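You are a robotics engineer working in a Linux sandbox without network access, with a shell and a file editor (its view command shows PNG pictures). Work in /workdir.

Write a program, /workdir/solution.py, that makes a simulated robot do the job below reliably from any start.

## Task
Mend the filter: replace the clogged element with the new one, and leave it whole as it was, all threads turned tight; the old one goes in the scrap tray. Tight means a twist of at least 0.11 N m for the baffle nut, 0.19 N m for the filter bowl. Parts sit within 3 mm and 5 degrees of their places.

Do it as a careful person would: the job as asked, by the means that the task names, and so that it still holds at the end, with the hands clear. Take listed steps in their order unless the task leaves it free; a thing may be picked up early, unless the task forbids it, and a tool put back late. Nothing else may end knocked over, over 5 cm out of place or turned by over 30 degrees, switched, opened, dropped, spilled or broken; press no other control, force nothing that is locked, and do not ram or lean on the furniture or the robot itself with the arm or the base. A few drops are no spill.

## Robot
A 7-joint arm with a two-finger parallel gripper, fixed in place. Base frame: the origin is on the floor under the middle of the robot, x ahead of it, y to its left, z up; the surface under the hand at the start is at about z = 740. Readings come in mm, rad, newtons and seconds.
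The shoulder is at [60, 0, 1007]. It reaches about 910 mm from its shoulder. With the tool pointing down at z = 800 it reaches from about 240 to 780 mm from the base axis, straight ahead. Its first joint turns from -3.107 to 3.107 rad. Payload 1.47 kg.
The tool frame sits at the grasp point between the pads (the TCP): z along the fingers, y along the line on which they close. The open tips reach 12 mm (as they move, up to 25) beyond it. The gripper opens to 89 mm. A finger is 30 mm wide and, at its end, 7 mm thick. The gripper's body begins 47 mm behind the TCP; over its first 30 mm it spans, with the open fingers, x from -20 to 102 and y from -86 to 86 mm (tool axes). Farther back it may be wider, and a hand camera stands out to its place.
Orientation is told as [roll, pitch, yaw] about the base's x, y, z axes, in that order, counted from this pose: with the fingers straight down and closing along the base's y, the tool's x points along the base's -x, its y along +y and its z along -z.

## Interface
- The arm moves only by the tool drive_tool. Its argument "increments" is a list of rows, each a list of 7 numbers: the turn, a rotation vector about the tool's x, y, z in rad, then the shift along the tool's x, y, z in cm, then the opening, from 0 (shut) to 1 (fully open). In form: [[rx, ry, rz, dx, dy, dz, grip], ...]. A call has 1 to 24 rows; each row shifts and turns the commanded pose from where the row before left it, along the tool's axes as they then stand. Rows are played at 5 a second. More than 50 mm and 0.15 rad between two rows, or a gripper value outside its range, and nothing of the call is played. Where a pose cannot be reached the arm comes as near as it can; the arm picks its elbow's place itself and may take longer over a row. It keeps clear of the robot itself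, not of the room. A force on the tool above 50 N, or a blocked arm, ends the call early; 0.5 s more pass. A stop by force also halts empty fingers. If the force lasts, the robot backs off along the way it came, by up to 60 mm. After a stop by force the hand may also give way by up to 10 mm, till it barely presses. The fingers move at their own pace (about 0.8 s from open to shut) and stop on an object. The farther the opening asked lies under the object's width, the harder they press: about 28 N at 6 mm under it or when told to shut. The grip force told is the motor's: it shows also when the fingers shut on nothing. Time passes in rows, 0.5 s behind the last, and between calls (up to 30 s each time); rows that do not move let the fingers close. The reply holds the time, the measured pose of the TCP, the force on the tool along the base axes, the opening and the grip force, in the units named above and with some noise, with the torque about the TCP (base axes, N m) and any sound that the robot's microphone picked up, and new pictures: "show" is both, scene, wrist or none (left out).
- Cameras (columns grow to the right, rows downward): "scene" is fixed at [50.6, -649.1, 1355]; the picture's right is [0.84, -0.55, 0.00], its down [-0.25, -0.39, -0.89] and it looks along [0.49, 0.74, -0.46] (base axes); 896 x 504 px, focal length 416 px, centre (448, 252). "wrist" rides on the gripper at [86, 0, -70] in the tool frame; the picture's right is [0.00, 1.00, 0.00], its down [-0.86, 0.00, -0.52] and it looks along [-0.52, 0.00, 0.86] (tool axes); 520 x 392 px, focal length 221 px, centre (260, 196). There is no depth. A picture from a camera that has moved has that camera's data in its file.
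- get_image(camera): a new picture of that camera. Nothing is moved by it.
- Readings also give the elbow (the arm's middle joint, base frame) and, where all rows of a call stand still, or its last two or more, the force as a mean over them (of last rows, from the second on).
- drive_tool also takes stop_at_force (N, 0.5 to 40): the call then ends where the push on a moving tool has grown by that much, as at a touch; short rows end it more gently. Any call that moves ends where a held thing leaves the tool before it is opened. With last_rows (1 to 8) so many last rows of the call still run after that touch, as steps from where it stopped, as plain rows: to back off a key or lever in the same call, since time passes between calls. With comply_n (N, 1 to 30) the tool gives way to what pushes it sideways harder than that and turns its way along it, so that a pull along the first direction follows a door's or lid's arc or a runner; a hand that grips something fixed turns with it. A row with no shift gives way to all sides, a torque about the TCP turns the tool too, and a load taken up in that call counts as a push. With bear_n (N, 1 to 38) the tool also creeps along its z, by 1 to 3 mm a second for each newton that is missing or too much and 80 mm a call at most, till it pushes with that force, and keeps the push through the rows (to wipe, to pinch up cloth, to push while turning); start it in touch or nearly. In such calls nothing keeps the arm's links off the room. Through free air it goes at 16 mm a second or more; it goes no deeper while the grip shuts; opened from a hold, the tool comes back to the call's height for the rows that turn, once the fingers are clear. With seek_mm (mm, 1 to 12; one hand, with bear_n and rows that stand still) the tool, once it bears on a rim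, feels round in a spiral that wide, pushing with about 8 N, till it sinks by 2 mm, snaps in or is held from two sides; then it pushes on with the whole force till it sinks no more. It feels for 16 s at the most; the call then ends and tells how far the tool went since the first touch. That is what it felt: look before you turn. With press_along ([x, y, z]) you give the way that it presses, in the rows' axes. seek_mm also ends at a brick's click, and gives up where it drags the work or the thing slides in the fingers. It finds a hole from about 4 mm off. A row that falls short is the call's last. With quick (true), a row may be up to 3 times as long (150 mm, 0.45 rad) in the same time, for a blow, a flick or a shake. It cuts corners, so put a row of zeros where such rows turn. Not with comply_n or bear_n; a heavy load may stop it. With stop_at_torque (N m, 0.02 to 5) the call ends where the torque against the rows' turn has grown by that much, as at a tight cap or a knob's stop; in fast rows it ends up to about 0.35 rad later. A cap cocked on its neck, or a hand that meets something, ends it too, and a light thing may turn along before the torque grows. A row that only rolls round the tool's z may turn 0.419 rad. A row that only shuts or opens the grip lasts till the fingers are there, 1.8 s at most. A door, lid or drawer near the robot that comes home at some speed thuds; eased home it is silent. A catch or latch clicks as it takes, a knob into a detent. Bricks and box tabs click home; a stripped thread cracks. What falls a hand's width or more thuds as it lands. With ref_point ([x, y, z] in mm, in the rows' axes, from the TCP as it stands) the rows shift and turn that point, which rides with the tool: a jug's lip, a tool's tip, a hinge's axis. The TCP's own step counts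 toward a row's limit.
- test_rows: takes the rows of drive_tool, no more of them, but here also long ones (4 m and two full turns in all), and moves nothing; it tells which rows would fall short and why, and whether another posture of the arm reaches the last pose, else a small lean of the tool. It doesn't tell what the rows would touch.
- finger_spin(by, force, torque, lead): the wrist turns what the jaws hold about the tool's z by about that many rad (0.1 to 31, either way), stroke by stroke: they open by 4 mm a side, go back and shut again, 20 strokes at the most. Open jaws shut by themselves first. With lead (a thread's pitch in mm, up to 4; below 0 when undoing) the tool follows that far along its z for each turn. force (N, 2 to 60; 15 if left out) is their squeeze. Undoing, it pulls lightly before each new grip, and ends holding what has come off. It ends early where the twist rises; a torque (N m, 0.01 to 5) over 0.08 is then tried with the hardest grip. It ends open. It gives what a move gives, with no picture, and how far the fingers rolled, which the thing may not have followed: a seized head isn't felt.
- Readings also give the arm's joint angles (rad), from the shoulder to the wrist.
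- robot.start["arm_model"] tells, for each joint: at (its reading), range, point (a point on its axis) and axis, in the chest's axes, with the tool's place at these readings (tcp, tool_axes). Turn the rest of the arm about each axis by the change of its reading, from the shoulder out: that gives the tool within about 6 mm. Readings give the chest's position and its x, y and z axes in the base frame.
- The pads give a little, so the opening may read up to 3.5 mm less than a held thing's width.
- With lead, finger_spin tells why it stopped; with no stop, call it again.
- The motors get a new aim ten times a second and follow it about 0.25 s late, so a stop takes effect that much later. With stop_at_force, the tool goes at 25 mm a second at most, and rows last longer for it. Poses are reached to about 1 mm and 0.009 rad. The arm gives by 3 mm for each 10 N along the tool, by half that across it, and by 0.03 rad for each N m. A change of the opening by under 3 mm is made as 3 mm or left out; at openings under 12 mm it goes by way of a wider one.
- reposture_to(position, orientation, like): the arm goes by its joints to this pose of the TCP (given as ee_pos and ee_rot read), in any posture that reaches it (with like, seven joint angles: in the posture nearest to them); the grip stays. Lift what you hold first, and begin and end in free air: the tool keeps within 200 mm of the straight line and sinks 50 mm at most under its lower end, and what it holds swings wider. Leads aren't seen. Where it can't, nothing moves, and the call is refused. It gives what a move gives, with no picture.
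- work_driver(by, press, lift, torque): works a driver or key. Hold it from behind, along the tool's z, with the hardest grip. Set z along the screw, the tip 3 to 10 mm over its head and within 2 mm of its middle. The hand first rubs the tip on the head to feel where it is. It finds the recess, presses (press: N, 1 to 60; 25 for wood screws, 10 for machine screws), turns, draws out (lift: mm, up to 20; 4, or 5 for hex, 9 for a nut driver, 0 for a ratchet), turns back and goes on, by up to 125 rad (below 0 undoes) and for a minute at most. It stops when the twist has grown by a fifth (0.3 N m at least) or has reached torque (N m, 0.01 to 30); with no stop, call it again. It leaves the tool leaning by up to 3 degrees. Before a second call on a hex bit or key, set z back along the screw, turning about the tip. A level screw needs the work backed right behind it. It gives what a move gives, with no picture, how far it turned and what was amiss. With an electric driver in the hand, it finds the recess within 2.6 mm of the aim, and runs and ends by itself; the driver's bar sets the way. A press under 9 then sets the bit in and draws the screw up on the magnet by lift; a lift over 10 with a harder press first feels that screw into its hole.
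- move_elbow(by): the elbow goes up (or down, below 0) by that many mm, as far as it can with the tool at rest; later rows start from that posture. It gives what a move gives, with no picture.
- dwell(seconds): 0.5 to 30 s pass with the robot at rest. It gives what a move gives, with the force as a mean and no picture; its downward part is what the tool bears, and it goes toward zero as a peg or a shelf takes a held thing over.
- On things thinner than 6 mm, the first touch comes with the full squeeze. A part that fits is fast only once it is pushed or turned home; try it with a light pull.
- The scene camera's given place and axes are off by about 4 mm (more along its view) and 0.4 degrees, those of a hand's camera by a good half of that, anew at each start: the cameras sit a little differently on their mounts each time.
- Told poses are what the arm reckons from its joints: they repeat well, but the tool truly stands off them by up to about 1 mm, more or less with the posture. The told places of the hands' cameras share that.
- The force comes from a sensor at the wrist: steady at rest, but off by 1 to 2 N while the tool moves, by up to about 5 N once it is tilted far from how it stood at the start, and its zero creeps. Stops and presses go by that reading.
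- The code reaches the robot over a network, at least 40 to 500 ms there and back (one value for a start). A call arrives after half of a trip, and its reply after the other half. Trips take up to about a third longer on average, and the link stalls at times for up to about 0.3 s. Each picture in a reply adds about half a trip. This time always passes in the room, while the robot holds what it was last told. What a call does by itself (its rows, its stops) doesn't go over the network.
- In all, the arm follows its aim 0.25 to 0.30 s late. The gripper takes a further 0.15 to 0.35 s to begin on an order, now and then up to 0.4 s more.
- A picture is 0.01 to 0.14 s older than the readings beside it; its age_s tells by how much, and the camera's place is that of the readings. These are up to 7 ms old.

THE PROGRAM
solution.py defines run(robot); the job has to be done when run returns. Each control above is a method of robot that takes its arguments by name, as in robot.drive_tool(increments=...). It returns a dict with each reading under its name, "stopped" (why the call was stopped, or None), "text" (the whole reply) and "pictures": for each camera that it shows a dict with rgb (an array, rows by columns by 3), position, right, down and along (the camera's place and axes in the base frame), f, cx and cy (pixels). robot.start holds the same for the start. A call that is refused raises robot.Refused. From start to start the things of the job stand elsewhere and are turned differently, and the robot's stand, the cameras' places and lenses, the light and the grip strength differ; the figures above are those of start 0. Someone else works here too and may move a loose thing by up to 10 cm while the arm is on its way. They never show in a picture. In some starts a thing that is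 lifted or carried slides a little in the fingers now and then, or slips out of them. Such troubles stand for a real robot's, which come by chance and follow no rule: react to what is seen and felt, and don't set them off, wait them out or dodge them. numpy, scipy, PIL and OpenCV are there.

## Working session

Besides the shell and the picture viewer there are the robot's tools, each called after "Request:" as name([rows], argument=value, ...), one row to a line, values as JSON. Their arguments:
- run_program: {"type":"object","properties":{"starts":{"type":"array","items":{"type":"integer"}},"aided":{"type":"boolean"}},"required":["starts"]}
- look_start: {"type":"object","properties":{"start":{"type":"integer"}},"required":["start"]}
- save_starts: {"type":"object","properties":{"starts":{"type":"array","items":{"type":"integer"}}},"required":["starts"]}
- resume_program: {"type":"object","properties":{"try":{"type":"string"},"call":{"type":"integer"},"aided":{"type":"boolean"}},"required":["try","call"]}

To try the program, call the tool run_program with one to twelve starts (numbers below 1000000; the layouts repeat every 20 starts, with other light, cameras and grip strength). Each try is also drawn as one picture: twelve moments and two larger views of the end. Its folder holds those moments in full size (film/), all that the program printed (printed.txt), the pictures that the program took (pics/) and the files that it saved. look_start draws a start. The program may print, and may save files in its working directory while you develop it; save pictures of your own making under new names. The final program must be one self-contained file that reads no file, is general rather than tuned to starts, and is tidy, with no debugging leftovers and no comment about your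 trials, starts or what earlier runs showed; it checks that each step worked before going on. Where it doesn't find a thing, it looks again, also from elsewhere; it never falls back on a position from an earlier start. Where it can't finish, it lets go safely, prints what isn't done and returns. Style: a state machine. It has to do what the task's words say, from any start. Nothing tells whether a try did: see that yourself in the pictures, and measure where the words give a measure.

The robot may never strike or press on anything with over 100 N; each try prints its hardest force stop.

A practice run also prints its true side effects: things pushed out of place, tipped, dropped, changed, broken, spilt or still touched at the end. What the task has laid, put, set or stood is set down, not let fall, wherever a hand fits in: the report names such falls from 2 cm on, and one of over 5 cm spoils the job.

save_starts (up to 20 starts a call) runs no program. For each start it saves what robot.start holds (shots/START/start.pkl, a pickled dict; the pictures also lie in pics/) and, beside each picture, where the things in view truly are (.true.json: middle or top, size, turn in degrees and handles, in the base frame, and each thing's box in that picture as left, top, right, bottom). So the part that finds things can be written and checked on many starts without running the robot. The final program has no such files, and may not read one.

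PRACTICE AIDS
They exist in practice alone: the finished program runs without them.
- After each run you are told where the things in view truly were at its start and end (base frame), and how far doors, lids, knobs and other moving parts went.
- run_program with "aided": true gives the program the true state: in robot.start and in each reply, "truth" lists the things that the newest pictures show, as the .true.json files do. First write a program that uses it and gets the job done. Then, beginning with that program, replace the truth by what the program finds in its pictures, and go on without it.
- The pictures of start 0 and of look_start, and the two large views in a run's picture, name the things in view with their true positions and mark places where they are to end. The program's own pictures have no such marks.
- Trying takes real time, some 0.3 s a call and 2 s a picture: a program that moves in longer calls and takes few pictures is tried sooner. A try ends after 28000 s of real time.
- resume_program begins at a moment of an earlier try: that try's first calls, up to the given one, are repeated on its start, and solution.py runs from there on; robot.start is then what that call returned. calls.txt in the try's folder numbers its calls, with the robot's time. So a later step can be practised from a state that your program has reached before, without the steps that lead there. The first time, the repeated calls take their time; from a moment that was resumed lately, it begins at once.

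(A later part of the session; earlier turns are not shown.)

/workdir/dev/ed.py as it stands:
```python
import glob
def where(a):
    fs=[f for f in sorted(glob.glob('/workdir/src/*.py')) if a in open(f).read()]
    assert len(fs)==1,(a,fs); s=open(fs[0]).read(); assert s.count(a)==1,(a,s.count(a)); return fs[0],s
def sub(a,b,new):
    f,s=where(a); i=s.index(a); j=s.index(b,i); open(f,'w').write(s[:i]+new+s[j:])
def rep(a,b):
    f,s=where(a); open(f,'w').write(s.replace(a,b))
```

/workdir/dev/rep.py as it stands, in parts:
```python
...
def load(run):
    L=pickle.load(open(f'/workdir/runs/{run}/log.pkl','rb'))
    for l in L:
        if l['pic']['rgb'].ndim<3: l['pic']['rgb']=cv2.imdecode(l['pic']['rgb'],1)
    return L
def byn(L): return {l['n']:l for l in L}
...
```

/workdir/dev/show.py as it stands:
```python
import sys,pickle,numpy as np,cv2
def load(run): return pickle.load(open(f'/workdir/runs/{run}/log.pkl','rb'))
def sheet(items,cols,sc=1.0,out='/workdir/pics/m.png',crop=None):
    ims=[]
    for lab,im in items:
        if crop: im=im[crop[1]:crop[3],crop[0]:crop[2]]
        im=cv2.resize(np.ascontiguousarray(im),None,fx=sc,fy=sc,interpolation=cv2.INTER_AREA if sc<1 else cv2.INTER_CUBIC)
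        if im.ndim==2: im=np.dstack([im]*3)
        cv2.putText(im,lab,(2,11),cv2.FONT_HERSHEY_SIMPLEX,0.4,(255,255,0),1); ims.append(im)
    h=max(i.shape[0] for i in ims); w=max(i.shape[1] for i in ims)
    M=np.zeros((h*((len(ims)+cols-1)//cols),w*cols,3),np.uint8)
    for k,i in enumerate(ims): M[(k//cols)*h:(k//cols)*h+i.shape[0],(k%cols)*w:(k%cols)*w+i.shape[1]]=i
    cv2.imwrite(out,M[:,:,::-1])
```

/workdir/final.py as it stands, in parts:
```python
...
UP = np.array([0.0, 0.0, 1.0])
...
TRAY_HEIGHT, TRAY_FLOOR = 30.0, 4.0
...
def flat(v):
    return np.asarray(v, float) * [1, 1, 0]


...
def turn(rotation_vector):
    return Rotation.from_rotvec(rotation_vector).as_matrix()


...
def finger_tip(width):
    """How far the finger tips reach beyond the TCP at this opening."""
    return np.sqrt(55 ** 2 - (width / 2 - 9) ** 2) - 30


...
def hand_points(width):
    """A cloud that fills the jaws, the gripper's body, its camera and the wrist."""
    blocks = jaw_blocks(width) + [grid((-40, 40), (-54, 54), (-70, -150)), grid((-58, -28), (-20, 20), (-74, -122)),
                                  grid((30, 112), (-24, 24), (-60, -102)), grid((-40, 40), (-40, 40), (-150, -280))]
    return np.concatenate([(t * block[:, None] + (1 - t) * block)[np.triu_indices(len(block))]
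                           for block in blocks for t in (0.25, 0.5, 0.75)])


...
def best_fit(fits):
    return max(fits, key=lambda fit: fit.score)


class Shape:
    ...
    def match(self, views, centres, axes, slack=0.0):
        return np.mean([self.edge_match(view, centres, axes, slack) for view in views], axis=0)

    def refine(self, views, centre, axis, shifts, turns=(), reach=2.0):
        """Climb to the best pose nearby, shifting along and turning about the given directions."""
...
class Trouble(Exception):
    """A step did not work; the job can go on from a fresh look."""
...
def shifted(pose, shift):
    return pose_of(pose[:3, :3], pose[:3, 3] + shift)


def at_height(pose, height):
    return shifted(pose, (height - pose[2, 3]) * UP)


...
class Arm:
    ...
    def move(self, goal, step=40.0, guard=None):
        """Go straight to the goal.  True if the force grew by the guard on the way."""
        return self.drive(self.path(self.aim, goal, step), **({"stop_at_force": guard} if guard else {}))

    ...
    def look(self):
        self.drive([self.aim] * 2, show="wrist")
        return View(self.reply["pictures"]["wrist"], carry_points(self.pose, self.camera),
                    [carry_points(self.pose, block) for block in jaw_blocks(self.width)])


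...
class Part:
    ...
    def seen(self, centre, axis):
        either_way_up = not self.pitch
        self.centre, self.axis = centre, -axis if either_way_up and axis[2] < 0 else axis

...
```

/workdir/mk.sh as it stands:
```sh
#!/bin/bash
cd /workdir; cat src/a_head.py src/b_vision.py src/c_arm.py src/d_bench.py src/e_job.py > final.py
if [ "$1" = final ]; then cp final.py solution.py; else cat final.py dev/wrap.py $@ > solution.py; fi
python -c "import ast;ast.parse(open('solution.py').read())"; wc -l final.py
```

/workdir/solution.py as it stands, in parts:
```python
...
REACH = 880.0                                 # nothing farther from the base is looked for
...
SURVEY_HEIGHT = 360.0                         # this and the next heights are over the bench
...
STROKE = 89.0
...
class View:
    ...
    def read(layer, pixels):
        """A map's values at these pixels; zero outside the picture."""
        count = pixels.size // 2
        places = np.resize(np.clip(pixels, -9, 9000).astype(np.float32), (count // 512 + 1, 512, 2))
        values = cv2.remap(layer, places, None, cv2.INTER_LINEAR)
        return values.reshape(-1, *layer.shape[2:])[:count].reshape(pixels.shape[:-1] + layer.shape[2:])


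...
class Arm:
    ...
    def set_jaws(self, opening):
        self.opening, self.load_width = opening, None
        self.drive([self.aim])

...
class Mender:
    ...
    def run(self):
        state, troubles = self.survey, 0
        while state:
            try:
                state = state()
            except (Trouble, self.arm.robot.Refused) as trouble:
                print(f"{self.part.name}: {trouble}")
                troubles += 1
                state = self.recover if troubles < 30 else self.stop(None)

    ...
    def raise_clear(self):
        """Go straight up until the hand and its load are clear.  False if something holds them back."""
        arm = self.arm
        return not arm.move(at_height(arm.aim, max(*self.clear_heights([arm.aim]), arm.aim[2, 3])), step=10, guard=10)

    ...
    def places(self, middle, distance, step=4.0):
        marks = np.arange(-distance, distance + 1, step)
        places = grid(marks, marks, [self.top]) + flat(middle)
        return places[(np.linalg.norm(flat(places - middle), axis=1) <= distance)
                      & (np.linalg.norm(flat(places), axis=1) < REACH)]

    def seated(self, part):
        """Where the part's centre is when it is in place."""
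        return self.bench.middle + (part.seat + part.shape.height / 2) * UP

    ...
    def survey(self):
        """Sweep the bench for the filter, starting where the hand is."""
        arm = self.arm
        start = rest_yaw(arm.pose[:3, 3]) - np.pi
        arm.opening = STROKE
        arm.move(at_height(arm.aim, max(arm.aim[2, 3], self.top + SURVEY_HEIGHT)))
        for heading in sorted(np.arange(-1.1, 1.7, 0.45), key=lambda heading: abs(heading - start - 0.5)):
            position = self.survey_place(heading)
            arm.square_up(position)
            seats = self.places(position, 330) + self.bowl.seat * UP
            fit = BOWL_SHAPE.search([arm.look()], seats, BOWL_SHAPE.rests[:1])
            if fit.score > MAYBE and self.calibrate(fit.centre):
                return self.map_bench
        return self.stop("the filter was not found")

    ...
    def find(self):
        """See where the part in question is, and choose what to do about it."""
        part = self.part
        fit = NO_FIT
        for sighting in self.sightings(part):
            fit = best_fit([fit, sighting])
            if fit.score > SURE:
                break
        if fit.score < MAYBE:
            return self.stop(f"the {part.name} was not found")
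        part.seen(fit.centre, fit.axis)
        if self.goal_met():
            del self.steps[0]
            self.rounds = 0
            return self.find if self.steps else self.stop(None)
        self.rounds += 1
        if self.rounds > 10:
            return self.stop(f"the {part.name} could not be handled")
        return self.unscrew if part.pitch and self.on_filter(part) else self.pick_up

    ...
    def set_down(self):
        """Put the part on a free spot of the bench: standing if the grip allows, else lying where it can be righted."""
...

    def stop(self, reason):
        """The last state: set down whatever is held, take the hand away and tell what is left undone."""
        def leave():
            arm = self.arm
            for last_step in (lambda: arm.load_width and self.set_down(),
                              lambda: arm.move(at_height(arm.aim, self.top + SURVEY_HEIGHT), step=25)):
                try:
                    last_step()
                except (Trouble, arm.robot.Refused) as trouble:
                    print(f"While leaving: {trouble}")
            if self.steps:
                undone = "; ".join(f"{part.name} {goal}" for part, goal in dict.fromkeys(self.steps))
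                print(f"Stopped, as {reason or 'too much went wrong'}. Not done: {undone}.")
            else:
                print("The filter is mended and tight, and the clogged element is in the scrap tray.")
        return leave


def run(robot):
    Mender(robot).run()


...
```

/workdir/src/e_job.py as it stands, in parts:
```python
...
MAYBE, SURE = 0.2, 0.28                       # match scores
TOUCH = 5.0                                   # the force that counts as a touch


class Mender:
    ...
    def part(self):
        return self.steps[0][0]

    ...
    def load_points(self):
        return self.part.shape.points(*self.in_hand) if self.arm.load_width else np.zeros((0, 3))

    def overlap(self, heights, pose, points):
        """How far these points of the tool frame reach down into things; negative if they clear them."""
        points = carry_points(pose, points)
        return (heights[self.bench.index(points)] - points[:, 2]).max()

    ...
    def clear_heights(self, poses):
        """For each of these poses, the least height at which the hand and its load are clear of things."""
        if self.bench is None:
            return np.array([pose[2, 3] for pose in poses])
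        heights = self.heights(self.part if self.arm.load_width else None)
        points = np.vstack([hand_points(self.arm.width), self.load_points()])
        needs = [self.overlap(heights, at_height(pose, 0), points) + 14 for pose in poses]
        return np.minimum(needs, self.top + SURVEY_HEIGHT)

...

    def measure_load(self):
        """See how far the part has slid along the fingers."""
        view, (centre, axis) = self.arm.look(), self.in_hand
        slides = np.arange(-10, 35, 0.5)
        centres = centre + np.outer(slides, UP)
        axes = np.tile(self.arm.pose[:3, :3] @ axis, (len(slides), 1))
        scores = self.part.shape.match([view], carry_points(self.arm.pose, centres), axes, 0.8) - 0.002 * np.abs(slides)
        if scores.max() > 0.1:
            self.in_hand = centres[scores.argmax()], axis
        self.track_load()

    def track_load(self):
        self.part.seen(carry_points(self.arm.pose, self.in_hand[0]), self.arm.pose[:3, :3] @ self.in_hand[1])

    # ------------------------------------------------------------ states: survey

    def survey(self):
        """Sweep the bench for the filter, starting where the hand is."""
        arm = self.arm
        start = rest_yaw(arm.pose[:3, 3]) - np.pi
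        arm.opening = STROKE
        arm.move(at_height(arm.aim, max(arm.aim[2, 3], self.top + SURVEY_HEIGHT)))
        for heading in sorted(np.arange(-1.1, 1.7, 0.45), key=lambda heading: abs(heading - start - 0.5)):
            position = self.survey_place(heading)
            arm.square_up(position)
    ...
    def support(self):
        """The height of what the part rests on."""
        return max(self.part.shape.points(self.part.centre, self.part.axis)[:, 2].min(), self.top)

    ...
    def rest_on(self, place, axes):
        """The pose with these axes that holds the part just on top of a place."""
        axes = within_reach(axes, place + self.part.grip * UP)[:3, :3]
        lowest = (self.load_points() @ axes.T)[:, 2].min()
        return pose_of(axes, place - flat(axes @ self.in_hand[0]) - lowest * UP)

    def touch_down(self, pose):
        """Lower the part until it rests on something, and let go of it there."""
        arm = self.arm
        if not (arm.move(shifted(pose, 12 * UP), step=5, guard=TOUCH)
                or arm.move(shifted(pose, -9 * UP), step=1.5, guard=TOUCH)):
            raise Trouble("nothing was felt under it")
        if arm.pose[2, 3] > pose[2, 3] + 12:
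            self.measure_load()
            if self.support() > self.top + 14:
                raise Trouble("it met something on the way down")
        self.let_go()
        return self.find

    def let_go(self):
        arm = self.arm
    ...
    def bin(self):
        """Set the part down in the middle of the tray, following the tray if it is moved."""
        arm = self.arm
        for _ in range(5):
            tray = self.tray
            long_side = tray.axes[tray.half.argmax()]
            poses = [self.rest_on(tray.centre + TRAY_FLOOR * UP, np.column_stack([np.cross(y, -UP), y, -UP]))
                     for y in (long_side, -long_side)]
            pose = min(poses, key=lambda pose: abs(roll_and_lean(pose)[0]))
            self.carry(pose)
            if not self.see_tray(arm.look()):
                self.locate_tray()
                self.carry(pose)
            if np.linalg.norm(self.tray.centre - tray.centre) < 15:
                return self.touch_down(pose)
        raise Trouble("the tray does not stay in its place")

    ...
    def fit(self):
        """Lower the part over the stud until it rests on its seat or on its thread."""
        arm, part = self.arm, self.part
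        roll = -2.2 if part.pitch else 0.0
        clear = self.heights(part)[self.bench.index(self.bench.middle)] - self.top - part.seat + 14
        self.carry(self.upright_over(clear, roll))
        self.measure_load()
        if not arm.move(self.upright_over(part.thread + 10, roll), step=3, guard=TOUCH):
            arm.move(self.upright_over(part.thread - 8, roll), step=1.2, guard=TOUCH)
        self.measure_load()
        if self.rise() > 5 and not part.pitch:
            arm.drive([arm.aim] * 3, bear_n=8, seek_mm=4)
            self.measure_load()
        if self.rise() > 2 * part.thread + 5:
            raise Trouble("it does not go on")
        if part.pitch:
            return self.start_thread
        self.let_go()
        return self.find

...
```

View /workdir/pics/m.png

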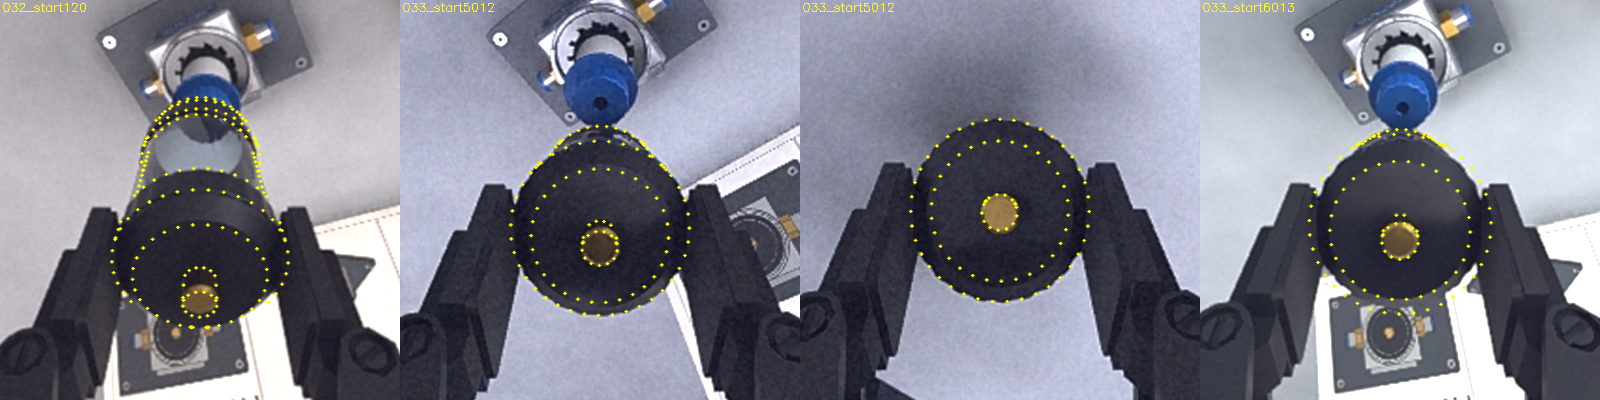

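```bash
cd /workdir; sed -n '/STATE bin:/,/STATE set_down/p' runs/033_start4011/trace.txt | cut -c1-170 | head -12; echo; grep -B9 -A3 "TROUBLE something is in" runs/033_start5012/trace.txt | cut -c1-170; python dev/sm.py 033_start6013 033_start9016 | grep -A1 "SLIP" | cut -c1-200
```

```text
STATE bin:clogged element put in the scrap tray t=482 cpu 27
   #99 drive24 t=488 p[545.5, 499.8, 827.0] r[0.0, 0.0, 3.14] F[-0.1, -0.9, -0.6] w27.4 j[0.7, 1.0, 0.2, 0.9, -0.2, 1.2, 0.9]
   #100 drive2{'show': 'wrist'} t=489 p[545.3, 499.7, 826.9] r[0.0, 0.0, -3.14] F[-0.1, -0.9, -0.5] w27.4 j[0.7, 1.0, 0.2, 0.9, -0.2, 1.2, 0.9]
  tray (array([544.6, 499.7, 740.3]), array([123.3, 104.2])) [545.0, 500.0, 744.0]
   #101 drive5{'stop_at_force': 5.0} t=491 p[545.3, 499.7, 802.9] r[0.0, 0.0, -3.14] F[0.2, -0.7, 0.2] w27.4 j[0.7, 1.0, 0.2, 1.0, -0.2, 1.2, 0.9]
   #102 drive14{'stop_at_force': 5.0} t=494 p[545.6, 500.3, 786.8] r[0.0, 0.0, -3.14] F[-0.7, -1.4, 3.9] w27.4 j[0.7, 1.0, 0.2, 1.0, -0.2, 1.1, 0.9]
TROUBLE nothing was felt under it
STATE recover:clogged element put in the scrap tray t=494 cpu 27
   #103 drive2{'stop_at_force': 10} t=496 p[545.1, 499.7, 797.5] r[0.0, 0.0, -3.14] F[0.2, -0.7, 0.0] w27.4 j[0.7, 1.0, 0.2, 1.0, -0.2, 1.2, 0.9]
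STATE set_down:clogged element put in the scrap tray t=496 cpu 28
STATE bin:clogged element put in the scrap tray t=538 cpu 30
   #127 drive16 t=542 p[543.3, 498.2, 799.5] r[0.0, -0.0, 3.14] F[0.1, -0.6, -0.1] w27.7 j[0.7, 1.0, 0.2, 1.0, -0.2, 1.2, 0.9]

  CONFIRM new element (array([674.7,  96.3, 759.4]), [0.0, 0.0, 1.0], 0.66, 'err [-0.3  0.3  0.4] tilt 180')
STATE pick_up:new element fitted t=560 cpu 31
   #128 test every row is in reach
  GRIP [674.7  96.3 782.4] z [0.0, 0.0, -1.0] y [-0.1, -0.99, 0.0] open 47 price 0
   #129 drive4 t=564 p[674.8, 95.6, 992.6] r[-0.01, 0.0, 3.04] F[0.2, -0.1, -0.1] w47.2 j[-0.1, 0.6, 0.4, 1.2, -0.2, 1.4, 0.4]
   #130 drive1 t=565 p[674.9, 95.5, 985.1] r[-0.0, 0.0, 3.04] F[0.4, 0.0, 0.0] w47.2 j[-0.1, 0.6, 0.4, 1.3, -0.2, 1.4, 0.4]
   #131 drive21{'stop_at_force': 5.0} t=572 p[674.6, 95.4, 823.4] r[-0.0, 0.0, 3.04] F[0.4, -0.1, -0.1] w47.2 j[-0.1, 0.7, 0.4, 1.5, -0.3, 1.0, 0.4]
   #132 drive2{'show': 'wrist'} t=573 p[674.6, 95.5, 823.9] r[-0.01, 0.0, 3.04] F[0.2, -0.1, 0.0] w47.2 j[-0.1, 0.7, 0.4, 1.5, -0.3, 1.0, 0.4]
   #133 drive5{'stop_at_force': 5.0} t=576 p[675.2, 96.2, 801.4] r[-0.01, 0.0, 3.04] F[-0.1, -0.2, 0.0] w47.2 j[-0.1, 0.7, 0.3, 1.5, -0.3, 0.9, 0.4] stopped=stopped in ro
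TROUBLE something is in the way
STATE recover:new element fitted t=576 cpu 31
   #134 drive12{'stop_at_force': 15} t=581 p[674.9, 96.5, 920.6] r[0.0, -0.0, 3.04] F[0.2, 0.0, 0.0] w47.2 j[-0.1, 0.6, 0.4, 1.4, -0.2, 1.2, 0.4]
  saved 134
find:filter@79 .41 .39 .39 C.39(600,250,838) err [-0.3 0.2 0. ] | unscrew S-12.584 S-3.142"off" | lift !!SLIP R
find:filter@194 .41 .36 .38 C.38(600,250,842) err [-0.2 0.4 0.4] | unscrew S-8.325"off" | lift | sd
--
find:baffle@311 .78 .86 .73 C.73(600,250,847) err [-0.4 0.2 0.9] | unscrew S-15.708 S-15.708 S-9.425"off" | lift | sd !!SLIP R
find:baffle@538 .87 .91 .88 C.88(533,290,749) err [0. 0.4 0.8] | pu G0/o45 | lift | sd
--
find:filter@1005 .37 .32 .33 C.33(532,26,766)[-0.15, 0.99, -0.01] err [-0.2 -0.3 0.3] tilt 91 | pu G0/o71.0 | lift | sd !!SLIP R
find:filter@1046 .37 .33 .34 C.34(543,28,766)[-0.14, 0.99, -0.01] err [ 0.1 -0.4 0.3] tilt 91 | pu G0/o71.0 | lift | sd
--
find:filter@81 .47 .46 .46 C.46(650,249,838) err [ 0.4 -0.6 -0.1] | unscrew S-12.409 S-3.142"off" | lift | sd !!SLIP R
find:filter@204 .54 .51 .50 C.5(653,132,790) err [ 1. -0.1 0.1]
--
find:new@520 .67 .76 .71 C.71(521,319,759) err [-0.2 -0.7 0.1] | pu G0/o47 | lift | fit !!SLIP R
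find:new@552 .55 .43 .42 .43 .42 C.42(580,271,754)[0.08, -1.0, 0.0] err [-1.1 -0.3 0.1] tilt 90 | pu G14.0/o57.0 | lift | sd
--
find:new@626 .69 .75 .71 C.71(521,349,759) err [ 0. -0.9 0.1] tilt 180 | pu G0/o47 | lift | fit !!SLIP R
find:new@663 .12 .16 CNone C~0.09 .53 .74 .75 .74 C.74(456,277,759) err [ 0. -0.3 0.1] tilt 180 | pu G0/o47 | lift | fit L22.9 f60.3 err [ 0.4 -0.7 -0.6] L22.4 f0.1 err [-0.6 -0.4 0.2]
```

```bash
cd /workdir; grep -n "^ *10[0-3]\b" runs/033_start4011/calls.txt | cut -c1-400; sed -n '/STATE pick_up:clog/,/STATE bin/p' runs/033_start4011/trace.txt | cut -c1-170 | head -12; cd dev; cat > t4.py <<'E'
from rep import *
L=byn(load('033_start5012'))
sheet([(str(n),L[n]['pic']['rgb']) for n in (125,127,132) if n in L],3,out='/workdir/pics/m.png')
E
python t4.py
```

```text
100:100 488.8 s drive_tool
101:101 490.7 s drive_tool
102:102 494.3 s drive_tool
103:103 495.6 s drive_tool
STATE pick_up:clogged element put in the scrap tray t=466 cpu 27
   #91 test every row is in reach
  GRIP [549.8 299.6 842.4] z [0.0, 0.0, -1.0] y [0.72, -0.69, 0.0] open 47 price 0
   #92 drive8 t=470 p[549.5, 298.6, 983.3] r[0.0, 0.0, -2.33] F[0.1, -0.6, -0.1] w47.1 j[0.2, 0.4, 0.4, 1.6, -0.1, 1.3, -0.2]
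   #93 drive2 t=472 p[549.7, 299.7, 910.5] r[0.0, -0.0, -2.33] F[0.2, -1.5, -0.6] w47.1 j[0.2, 0.4, 0.4, 1.7, -0.2, 1.1, -0.1]
   #94 drive4{'stop_at_force': 5.0} t=474 p[549.4, 300.2, 882.0] r[0.0, -0.0, -2.33] F[-0.1, -0.7, -0.4] w47.1 j[0.2, 0.5, 0.4, 1.7, -0.2, 1.0, -0.1]
   #95 drive4{'stop_at_force': 5.0} t=476 p[549.6, 300.1, 850.3] r[0.0, -0.0, -2.33] F[0.2, -0.9, 0.2] w47.1 j[0.2, 0.5, 0.4, 1.7, -0.2, 0.9, -0.1]
   #96 drive4{'stop_at_force': 5.0} t=477 p[549.5, 299.8, 842.7] r[0.0, -0.0, -2.33] F[0.1, -0.7, 0.1] w47.1 j[0.2, 0.5, 0.4, 1.8, -0.2, 0.9, -0.1]
   #97 drive1 t=479 p[549.6, 299.9, 842.8] r[0.0, -0.0, -2.33] F[0.3, -0.9, 0.1] w27.4 j[0.2, 0.5, 0.4, 1.8, -0.2, 0.9, -0.1]
STATE lift:clogged element put in the scrap tray t=479 cpu 27
   #98 drive7{'stop_at_force': 10} t=482 p[549.6, 300.0, 902.7] r[0.0, -0.0, -2.33] F[-0.3, -0.7, 0.0] w27.4 j[0.2, 0.4, 0.4, 1.7, -0.2, 1.1, -0.1]
STATE bin:clogged element put in the scrap tray t=482 cpu 27
```

View /workdir/pics/m.png

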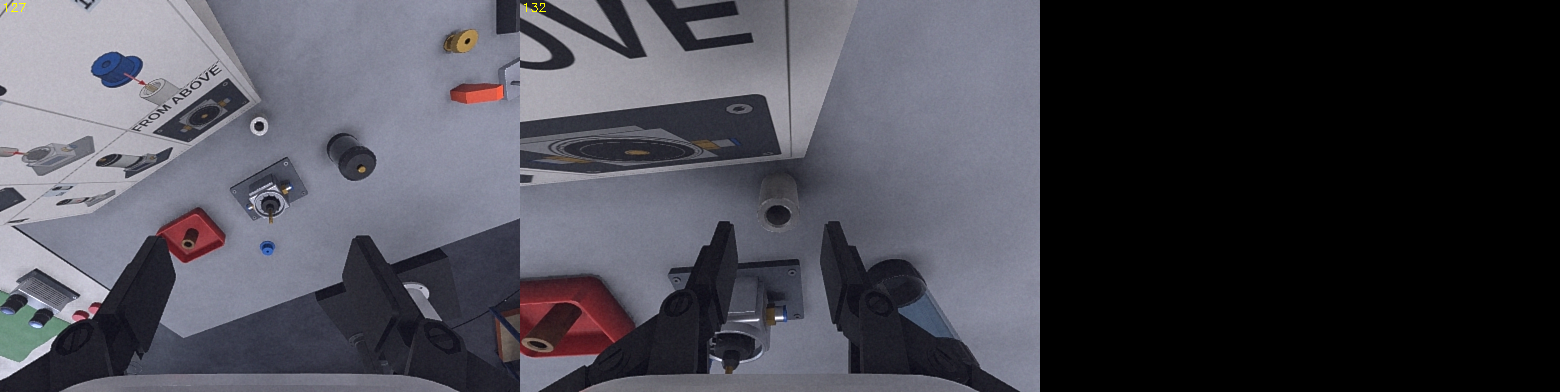

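```bash
cd /workdir/dev; cat > e1.py <<'E'
from ed import *
sub('    def measure_load(self):','    def track_load(self):','''    def measure_load(self):
        """See how far the part has slid along the fingers or swung between their tips.  False if it is not seen."""
        arm, shape = self.arm, self.part.shape
        views, (x, y, z) = [arm.look()], arm.pose[:3, :3].T
        self.track_load()
        axis, slides = arm.pose[:3, :3] @ self.in_hand[1], np.arange(-10, 35, 0.5)
        centres = self.part.centre + np.outer(slides, z)
        scores = shape.match(views, centres, np.tile(axis, (len(slides), 1)), 0.8) - 0.002 * np.abs(slides)
        tips, swings = arm.pose[:3, 3] + (finger_tip(arm.width) - 5) * z, turn(np.outer(np.arange(-10, 11) * 0.08, y))
        guesses = np.concatenate([tips + (centres[::4] - tips) @ swing.T for swing in swings])
        axes = np.repeat(swings @ axis, len(centres[::4]), 0)
        swung = best_fit(shape.refine(views, guesses[i], axes[i], [x, z], [y])
                         for i in np.argsort(-shape.match(views, guesses, axes, 1.6))[:3])
        if swung.score > max(scores.max() + 0.1, MAYBE) and swung.axis @ axis < 0.997:
            angle = np.arctan2(np.cross(axis, swung.axis) @ y, axis @ swung.axis)
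            self.in_hand = (swung.centre - arm.pose[:3, 3]) @ arm.pose[:3, :3], swung.axis @ arm.pose[:3, :3]
            self.up_in_hand = turn([0, angle, 0]) @ self.up_in_hand
            raise Trouble("it has swung in the fingers")
        if scores.max() > 0.1:
            self.in_hand = self.in_hand[0] + slides[scores.argmax()] * UP, self.in_hand[1]
            self.track_load()
        return scores.max() > MAYBE

''')
rep('''        points = np.vstack([hand_points(self.arm.width), self.load_points()])
        needs = [self.overlap(heights, at_height(pose, 0), points) + 14 for pose in poses]
''','''        points = np.vstack([hand_points(self.arm.width), self.load_points() + SAG * UP])
        needs = [self.overlap(heights, at_height(pose, 0), points) + CLEARANCE for pose in poses]
''')
rep('''TOUCH = 5.0                                   # the force that counts as a touch
''','''TOUCH = 5.0                                   # the force that counts as a touch
CLEARANCE, SAG = 14.0, 11.0                   # room left under the hand, and what a load gets on top of that
''')
rep('''self.top - part.seat + 14
''','''self.top - part.seat + CLEARANCE + SAG
''')
sub('''        if not (arm.move(shifted(pose, 12 * UP)''','''        self.let_go()
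        return self.find

    def let_go''','''        if not (arm.move(shifted(pose, 12 * UP), step=5, guard=TOUCH)
                or arm.move(shifted(pose, -12 * UP), step=1.5, guard=TOUCH)):
            raise Trouble("nothing was felt under it")
        early = arm.pose[2, 3] - pose[2, 3]
        if early > 12 and (self.support() > self.top + 14 if self.measure_load() else early > 35):
            raise Trouble("it met something on the way down")
''')
rep('''            poses = [self.rest_on(tray.centre + TRAY_FLOOR * UP, np.column_stack([np.cross(y, -UP), y, -UP]))
                     for y in (long_side, -long_side)]
''','''            floor = flat(tray.centre) + (self.top + TRAY_FLOOR) * UP
            poses = [self.rest_on(floor, np.column_stack([np.cross(y, -UP), y, -UP])) for y in (long_side, -long_side)]
''')
rep('''            if np.linalg.norm(self.tray.centre - tray.centre) < 15:''','''            if np.linalg.norm(flat(self.tray.centre - tray.centre)) < 15:''')
E
python e1.py; cd ..; ./mk.sh; awk 'length>120{print FILENAME": "FNR": "$0}' src/*.py; grep -n "def touch_down" -A14 src/e_job.py; grep -n "saved" runs/033_start5012/trace.txt | tail -8; grep -n "saved\|STATE" runs/033_start6013/trace.txt | sed -n '/filter bowl fitted/,$p' | head
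```

```text
1322 final.py
463:    def touch_down(self, pose):
464-        """Lower the part until it rests on something, and let go of it there."""
465-        arm = self.arm
466-        if not (arm.move(shifted(pose, 12 * UP), step=5, guard=TOUCH)
467-                or arm.move(shifted(pose, -12 * UP), step=1.5, guard=TOUCH)):
468-            raise Trouble("nothing was felt under it")
469-        early = arm.pose[2, 3] - pose[2, 3]
470-        if early > 12 and (self.support() > self.top + 14 if self.measure_load() else early > 35):
471-            raise Trouble("it met something on the way down")
472-        self.let_go()
473-        return self.find
474-
475-    def let_go(self):
476-        arm = self.arm
477-        self.track_load()
307:  saved 197
318:  saved 202
538:  saved 326
567:  saved 345
596:  saved 364
631:  saved 386
642:  saved 395
653:  saved 400
317:STATE find:filter bowl fitted t=894 cpu 49
326:STATE pick_up:filter bowl fitted t=905 cpu 55
332:STATE recover:filter bowl fitted t=912 cpu 55
334:  saved 208
335:STATE find:filter bowl fitted t=915 cpu 55
346:STATE pick_up:filter bowl fitted t=926 cpu 60
354:STATE lift:filter bowl fitted t=938 cpu 60
356:STATE fit:filter bowl fitted t=940 cpu 60
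365:STATE recover:filter bowl fitted t=953 cpu 61
367:STATE set_down:filter bowl fitted t=954 cpu 61
```

```bash
cd /workdir; sed -i 's/swung.axis @ axis < 0.997/swung.axis @ axis < 0.99/' src/e_job.py; printf "SAG=0.0\nRESUME='/workdir/runs/033_start5012/state_202.z'\n" > dev/x.py; ./mk.sh dev/x.py
```

```text
1322 final.py
```

Request:
resume_program(try="033_start5012", call=202, aided=true)

```text
start 5012: the program ran to its end; ended at 1078 s after 64 calls; force stops 0; side effects: none; picture: runs/034_start5012/film.png
truly, at the start (base frame, mm): new element middle [626.0, 86.0, 759.0], turned 58.0 degrees; baffle nut middle [550.0, 150.0, 846.0], turned -90.0 degrees; filter bowl middle [550.0, 150.0, 838.0], turned -90.0 degrees; clogged element middle [550.0, 150.0, 819.0], turned -90.0 degrees; scrap top [545.0, 350.0, 744.0], turned -90.0 degrees; gripper finger middle [550.0, -198.0, 770.0], turned -90.0 degrees; knurled nut middle [625.0, -195.0, 755.0], turned -90.0 degrees; arm plate middle [530.0, -320.0, 780.0], turned -87.0 degrees
truly, at the end (base frame, mm): new element middle [550.0, 150.0, 819.0], turned -159.0 degrees; baffle nut middle [550.0, 150.0, 846.0], turned 176.0 degrees; filter bowl middle [550.0, 150.0, 838.0], turned -111.0 degrees; clogged element middle [546.0, 350.0, 763.0], turned -107.0 degrees; scrap top [545.0, 350.0, 744.0], turned -90.0 degrees; scrap tray middle [545.0, 350.0, 755.0], turned -90.0 degrees; leaflet middle [797.0, 286.0, 873.0], turned -90.0 degrees
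filter bowl: it has swung in the fingers
The filter is mended and tight, and the clogged element is in the scrap tray.
```

```bash
cd /workdir; python dev/sm.py 034_start5012 | cut -c1-300; ./mk.sh
```

```text
===== 034_start5012

find:filter@0 .47 .53 .49 C.49(561,-5,790) err [0.4 0.1 0.4] | pu G0/o70 | lift | fit !!it has swung in the fingers R | sd
find:filter@926 .51 .49 .49 C.49(573,2,790) err [0.3 0.3 0.4] | pu G0/o70 | lift | fit L32.9 f81.9 err [ 1. -0.6 1.3] L33.4 f5.1 err [ 0.8 -0.5 1.5] | start_thread | tighten S7.714"twist"
find:filter@1045 .40 .43 .41 C.41(550,150,839) err [0.3 0.2 0.8]
find:clogged@1056 .67 .68 .50 C.67(545,350,763)[0.01, 0.02, 1.0] err [-0.6 0.1 -0. ]
END t=1078 cpu 26
1322 final.py
```

Request:
run_program(starts=[5012,6013,20000,21001,22002,23003,24004,25005,26006,27007,28010,29012], aided=true)

```text
start 5012: the program ran to its end; ended at 946 s after 209 calls; force stops 0; side effects: none; picture: runs/035_start5012/film.png
truly, at the start (base frame, mm): new element middle [626.0, 86.0, 759.0], turned 58.0 degrees; baffle nut middle [550.0, 150.0, 846.0], turned -90.0 degrees; filter bowl middle [550.0, 150.0, 838.0], turned -90.0 degrees; clogged element middle [550.0, 150.0, 819.0], turned -90.0 degrees; scrap top [545.0, 350.0, 744.0], turned -90.0 degrees; gripper finger middle [550.0, -198.0, 770.0], turned -90.0 degrees; knurled nut middle [625.0, -195.0, 755.0], turned -90.0 degrees; arm plate middle [530.0, -320.0, 780.0], turned -87.0 degrees
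truly, at the end (base frame, mm): new element middle [550.0, 150.0, 819.0], turned 126.0 degrees; baffle nut middle [550.0, 150.0, 846.0], turned 176.0 degrees; filter bowl middle [550.0, 150.0, 838.0], turned -163.0 degrees; clogged element middle [544.0, 352.0, 763.0], turned -107.0 degrees; scrap top [545.0, 350.0, 744.0], turned -90.0 degrees; scrap tray middle [545.0, 350.0, 755.0], turned -90.0 degrees; leaflet middle [796.0, 286.0, 873.0], turned -90.0 degrees
The filter is mended and tight, and the clogged element is in the scrap tray.

start 6013: the program ran to its end; ended at 926 s after 228 calls; force stops 0; side effects: none; picture: runs/035_start6013/film.png
truly, at the start (base frame, mm): new element middle [503.0, 67.0, 759.0], turned -158.0 degrees; baffle nut middle [600.0, 250.0, 846.0], turned -90.0 degrees; filter bowl middle [600.0, 250.0, 838.0], turned -90.0 degrees; clogged element middle [600.0, 250.0, 819.0], turned -90.0 degrees; scrap top [595.0, 450.0, 744.0], turned -90.0 degrees
truly, at the end (base frame, mm): new element middle [600.0, 250.0, 819.0], turned -140.0 degrees; baffle nut middle [600.0, 250.0, 846.0], turned -178.0 degrees; filter bowl middle [600.0, 250.0, 838.0], turned 42.0 degrees; clogged element middle [597.0, 451.0, 763.0], turned -115.0 degrees; scrap top [595.0, 450.0, 744.0], turned -90.0 degrees; scrap tray middle [595.0, 450.0, 755.0], turned -90.0 degrees
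filter bowl: it slipped out of the fingers
The filter is mended and tight, and the clogged element is in the scrap tray.

start 20000: the program ran to its end; ended at 944 s after 212 calls; force stops 0; side effects: none; picture: runs/035_start20000/film.png
truly, at the start (base frame, mm): new element middle [407.0, 313.0, 759.0], turned 60.0 degrees; baffle nut middle [550.0, 250.0, 846.0], turned -90.0 degrees; filter bowl middle [550.0, 250.0, 838.0], turned -90.0 degrees; clogged element middle [550.0, 250.0, 819.0], turned -90.0 degrees; scrap top [545.0, 450.0, 744.0], turned -90.0 degrees
truly, at the end (base frame, mm): new element middle [550.0, 250.0, 819.0], turned 44.0 degrees; baffle nut middle [550.0, 250.0, 846.0], turned -20.0 degrees; filter bowl middle [550.0, 250.0, 838.0], turned -176.0 degrees; clogged element middle [545.0, 451.0, 763.0], turned -117.0 degrees; scrap top [545.0, 450.0, 744.0], turned -90.0 degrees; scrap tray middle [545.0, 450.0, 755.0], turned -90.0 degrees
The filter is mended and tight, and the clogged element is in the scrap tray.

start 21001: the program ran to its end; ended at 951 s after 213 calls; force stops 0; side effects: none; picture: runs/035_start21001/film.png
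truly, at the start (base frame, mm): new element middle [400.0, 171.0, 759.0], turned 117.0 degrees; baffle nut middle [550.0, 200.0, 846.0], turned -90.0 degrees; filter bowl middle [550.0, 200.0, 838.0], turned -90.0 degrees; clogged element middle [550.0, 200.0, 819.0], turned -90.0 degrees; scrap top [545.0, 400.0, 744.0], turned -90.0 degrees
truly, at the end (base frame, mm): new element middle [550.0, 200.0, 819.0], turned 113.0 degrees; baffle nut middle [550.0, 200.0, 846.0], turned -6.0 degrees; filter bowl middle [550.0, 200.0, 838.0], turned -169.0 degrees; clogged element middle [545.0, 399.0, 763.0], turned -112.0 degrees; scrap top [545.0, 400.0, 744.0], turned -90.0 degrees; scrap tray middle [545.0, 400.0, 755.0], turned -90.0 degrees
The filter is mended and tight, and the clogged element is in the scrap tray.

start 22002: the program ran to its end; ended at 1064 s after 242 calls; force stops 0; side effects: none; picture: runs/035_start22002/film.png
truly, at the start (base frame, mm): new element middle [719.0, 26.0, 759.0], turned -151.0 degrees; baffle nut middle [650.0, -50.0, 846.0], turned -90.0 degrees; filter bowl middle [650.0, -50.0, 838.0], turned -90.0 degrees; clogged element middle [650.0, -50.0, 819.0], turned -90.0 degrees; scrap top [645.0, 150.0, 744.0], turned -90.0 degrees; scrap tray middle [645.0, 150.0, 755.0], turned -90.0 degrees
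truly, at the end (base frame, mm): new element middle [651.0, -50.0, 819.0], turned -158.0 degrees; baffle nut middle [650.0, -50.0, 846.0], turned 163.0 degrees; filter bowl middle [650.0, -50.0, 838.0], turned -114.0 degrees; clogged element middle [646.0, 151.0, 763.0], turned -85.0 degrees; scrap top [645.0, 150.0, 744.0], turned -90.0 degrees; scrap tray middle [645.0, 150.0, 755.0], turned -90.0 degrees; leaflet middle [887.0, 74.0, 873.0], turned -85.0 degrees
filter bowl: it slipped out of the fingers
The filter is mended and tight, and the clogged element is in the scrap tray.

start 23003: the program ran to its end; ended at 960 s after 217 calls; force stops 0; side effects: none; picture: runs/035_start23003/film.png
truly, at the start (base frame, mm): new element middle [485.0, 250.0, 759.0], turned 96.0 degrees; baffle nut middle [424.0, 495.0, 846.0], turned -45.0 degrees; filter bowl middle [424.0, 495.0, 838.0], turned -45.0 degrees; clogged element middle [424.0, 495.0, 819.0], turned -45.0 degrees; scrap top [279.0, 633.0, 744.0], turned -45.0 degrees
truly, at the end (base frame, mm): new element middle [424.0, 495.0, 819.0], turned 120.0 degrees; baffle nut middle [424.0, 495.0, 846.0], turned -164.0 degrees; filter bowl middle [424.0, 495.0, 838.0], turned -124.0 degrees; clogged element middle [280.0, 633.0, 763.0], turned -113.0 degrees; scrap top [279.0, 633.0, 744.0], turned -45.0 degrees; scrap tray middle [279.0, 633.0, 755.0], turned -45.0 degrees; leaflet middle [553.0, 630.0, 873.0], turned -38.0 degrees
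The filter is mended and tight, and the clogged element is in the scrap tray.

start 24004: the program ran to its end; ended at 919 s after 215 calls; force stops 0; side effects: none; picture: runs/035_start24004/film.png
truly, at the start (base frame, mm): new element middle [671.0, 61.0, 759.0], turned 142.0 degrees; baffle nut middle [600.0, 200.0, 846.0], turned -90.0 degrees; filter bowl middle [600.0, 200.0, 838.0], turned -90.0 degrees; clogged element middle [600.0, 200.0, 819.0], turned -90.0 degrees; scrap top [595.0, 400.0, 744.0], turned -90.0 degrees
truly, at the end (base frame, mm): new element middle [600.0, 200.0, 819.0], turned 156.0 degrees; baffle nut middle [600.0, 200.0, 846.0], turned -3.0 degrees; filter bowl middle [600.0, 200.0, 838.0], turned 161.0 degrees; clogged element middle [598.0, 400.0, 763.0], turned -110.0 degrees; scrap top [595.0, 400.0, 744.0], turned -90.0 degrees; scrap tray middle [595.0, 400.0, 755.0], turned -90.0 degrees
The filter is mended and tight, and the clogged element is in the scrap tray.

start 25005: the program ran to its end; ended at 1024 s after 216 calls; force stops 0; side effects: none; picture: runs/035_start25005/film.png
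truly, at the start (base frame, mm): new element middle [525.0, 111.0, 759.0], turned -129.0 degrees; baffle nut middle [600.0, 250.0, 846.0], turned -90.0 degrees; filter bowl middle [600.0, 250.0, 838.0], turned -90.0 degrees; clogged element middle [600.0, 250.0, 819.0], turned -90.0 degrees; scrap top [595.0, 450.0, 744.0], turned -90.0 degrees
truly, at the end (base frame, mm): new element middle [600.0, 250.0, 819.0], turned -133.0 degrees; baffle nut middle [600.0, 250.0, 846.0], turned 157.0 degrees; filter bowl middle [600.0, 250.0, 838.0], turned 159.0 degrees; clogged element middle [594.0, 452.0, 763.0], turned -114.0 degrees; scrap top [595.0, 450.0, 744.0], turned -90.0 degrees; scrap tray middle [595.0, 450.0, 755.0], turned -90.0 degrees; leaflet middle [876.0, 235.0, 873.0], turned -87.0 degrees
The filter is mended and tight, and the clogged element is in the scrap tray.

start 26006: the program ran to its end; ended at 950 s after 205 calls; force stops 0; side effects: none; picture: runs/035_start26006/film.png
truly, at the start (base frame, mm): new element middle [450.0, 220.0, 759.0], turned -110.0 degrees; baffle nut middle [550.0, 250.0, 846.0], turned -90.0 degrees; filter bowl middle [550.0, 250.0, 838.0], turned -90.0 degrees; clogged element middle [550.0, 250.0, 819.0], turned -90.0 degrees; scrap top [545.0, 450.0, 744.0], turned -90.0 degrees; gripper finger middle [550.0, -98.0, 770.0], turned -90.0 degrees
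truly, at the end (base frame, mm): new element middle [550.0, 250.0, 819.0], turned -128.0 degrees; baffle nut middle [550.0, 250.0, 846.0], turned -5.0 degrees; filter bowl middle [550.0, 250.0, 838.0], turned -178.0 degrees; clogged element middle [545.0, 449.0, 763.0], turned -117.0 degrees; scrap top [545.0, 450.0, 744.0], turned -90.0 degrees; scrap tray middle [545.0, 450.0, 755.0], turned -90.0 degrees
The filter is mended and tight, and the clogged element is in the scrap tray.

start 27007: the program ran to its end; ended at 934 s after 219 calls; force stops 0; side effects: none; picture: runs/035_start27007/film.png
truly, at the start (base frame, mm): new element middle [494.0, 327.0, 759.0], turned 119.0 degrees; baffle nut middle [650.0, 250.0, 846.0], turned -90.0 degrees; filter bowl middle [650.0, 250.0, 838.0], turned -90.0 degrees; clogged element middle [650.0, 250.0, 819.0], turned -90.0 degrees; scrap top [645.0, 450.0, 744.0], turned -90.0 degrees
truly, at the end (base frame, mm): new element middle [650.0, 250.0, 819.0], turned 99.0 degrees; baffle nut middle [650.0, 250.0, 846.0], turned 169.0 degrees; filter bowl middle [650.0, 250.0, 838.0], turned -179.0 degrees; clogged element middle [644.0, 452.0, 763.0], turned -106.0 degrees; scrap top [645.0, 450.0, 744.0], turned -90.0 degrees; scrap tray middle [645.0, 450.0, 755.0], turned -90.0 degrees
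filter bowl: it is no longer where it was
The filter is mended and tight, and the clogged element is in the scrap tray.

start 28010: the program ran to its end; ended at 987 s after 208 calls; force stops 0; side effects: none; picture: runs/035_start28010/film.png
truly, at the start (base frame, mm): new element middle [608.0, 300.0, 759.0], turned -78.0 degrees; baffle nut middle [550.0, 200.0, 846.0], turned -90.0 degrees; filter bowl middle [550.0, 200.0, 838.0], turned -90.0 degrees; clogged element middle [550.0, 200.0, 819.0], turned -90.0 degrees; scrap top [447.0, 158.0, 744.0], turned -77.0 degrees; scrap tray middle [447.0, 158.0, 755.0], turned -77.0 degrees; gripper finger middle [550.0, -148.0, 770.0], turned -90.0 degrees
truly, at the end (base frame, mm): new element middle [550.0, 200.0, 819.0], turned -85.0 degrees; baffle nut middle [550.0, 200.0, 846.0], turned -5.0 degrees; filter bowl middle [550.0, 200.0, 838.0], turned 173.0 degrees; clogged element middle [447.0, 162.0, 763.0], turned -100.0 degrees; scrap top [447.0, 158.0, 744.0], turned -77.0 degrees; scrap tray middle [447.0, 158.0, 755.0], turned -77.0 degrees
The filter is mended and tight, and the clogged element is in the scrap tray.

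start 29012: the program ran to its end; ended at 977 s after 216 calls; force stops 0; side effects: none; picture: runs/035_start29012/film.png
truly, at the start (base frame, mm): new element middle [626.0, 86.0, 759.0], turned 58.0 degrees; baffle nut middle [550.0, 150.0, 846.0], turned -90.0 degrees; filter bowl middle [550.0, 150.0, 838.0], turned -90.0 degrees; clogged element middle [550.0, 150.0, 819.0], turned -90.0 degrees; scrap top [545.0, 350.0, 744.0], turned -90.0 degrees
truly, at the end (base frame, mm): new element middle [550.0, 151.0, 819.0], turned 6.0 degrees; baffle nut middle [550.0, 150.0, 846.0], turned -6.0 degrees; filter bowl middle [550.0, 150.0, 838.0], turned 11.0 degrees; clogged element middle [545.0, 350.0, 763.0], turned -106.0 degrees; scrap top [545.0, 350.0, 744.0], turned -90.0 degrees; scrap tray middle [545.0, 350.0, 755.0], turned -90.0 degrees; leaflet middle [796.0, 286.0, 873.0], turned -90.0 degrees
The filter is mended and tight, and the clogged element is in the scrap tray.
```

```bash
cd /workdir/dev; cat > e1.py <<'E'
from ed import *
sub('    def stop(self, reason):','def run(robot):','''    def give_up(self, reason):
        print(f"Stopping, as {reason}.")
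        return self.leave

    def leave(self):
        """The last state: set down whatever is held, take the hand away and tell what is left undone."""
        arm = self.arm
        for _ in range(3):
            try:
                if arm.load_width and self.raise_clear():
                    self.set_down()
                if arm.opening == 0:
                    arm.set_jaws(min(arm.width + 16, STROKE))
                arm.move(at_height(arm.aim, self.top + SURVEY_HEIGHT), step=25)
                break
            except (Trouble, arm.robot.Refused) as trouble:
                print(f"While leaving: {trouble}")
        if self.steps:
            print("Not done: " + "; ".join(f"{part.name} {goal}" for part, goal in dict.fromkeys(self.steps)) + ".")
        else:
            print("The filter is mended and tight, and the clogged element is in the scrap tray.")


''')
rep('self.recover if troubles < 30 else self.stop(None)','self.recover if troubles < 30 else self.give_up("too much went wrong")')
rep('self.stop("the filter was not found")','self.give_up("the filter was not found")')
rep('self.stop(f"the {part.name} was not found")','self.give_up(f"the {part.name} was not found")')
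rep('self.find if self.steps else self.stop(None)','self.find if self.steps else self.leave')
rep('self.stop(f"the {part.name} could not be handled")','self.give_up(f"the {part.name} could not be handled")')
sub('''        return places[(np.linalg.norm(flat(places - middle), axis=1) <= distance)''','''    def seated''','''        places = places[np.linalg.norm(flat(places - middle), axis=1) <= distance]
        reach = np.linalg.norm(flat(places), axis=1)
        return places[reach <= max(REACH, reach.min())]

''')
E
python e1.py; cd ..; ./mk.sh final; awk 'length>120{print FILENAME": "FNR": "$0}' src/*.py; grep -n "self.stop\|truth\|open(\|pickle\|start [0-9]\|debug\|TODO" solution.py; python - <<'E'
import ast,re,collections
s=open('/workdir/solution.py').read(); t=ast.parse(s)
words=collections.Counter(re.findall(r'[A-Za-z_]\w*',s))
for n in ast.walk(t):
    if isinstance(n,(ast.FunctionDef,ast.ClassDef)) and words[n.name]<2: print('unused def',n.name)
    if isinstance(n,ast.FunctionDef):
        st={x.id for x in ast.walk(n) if isinstance(x,ast.Name) and isinstance(x.ctx,ast.Store)}|{a.arg for a in n.args.args}
        ld={x.id for x in ast.walk(n) if isinstance(x,ast.Name) and isinstance(x.ctx,ast.Load)}
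        if st-ld-{'_','self'}: print(n.name,'unused',st-ld-{'_','self'})
    if isinstance(n,ast.Attribute) and isinstance(n.ctx,ast.Store) and words[n.attr]<2: print('unused attr',n.attr)
for n in t.body:
    for x in ast.walk(n) if isinstance(n,ast.Assign) else []:
        if isinstance(x,ast.Name) and isinstance(x.ctx,ast.Store) and words[x.id]<2: print('unused const',x.id)
E
rm -rf src_v2; cp -r src src_v2
```

```text
1328 final.py
```

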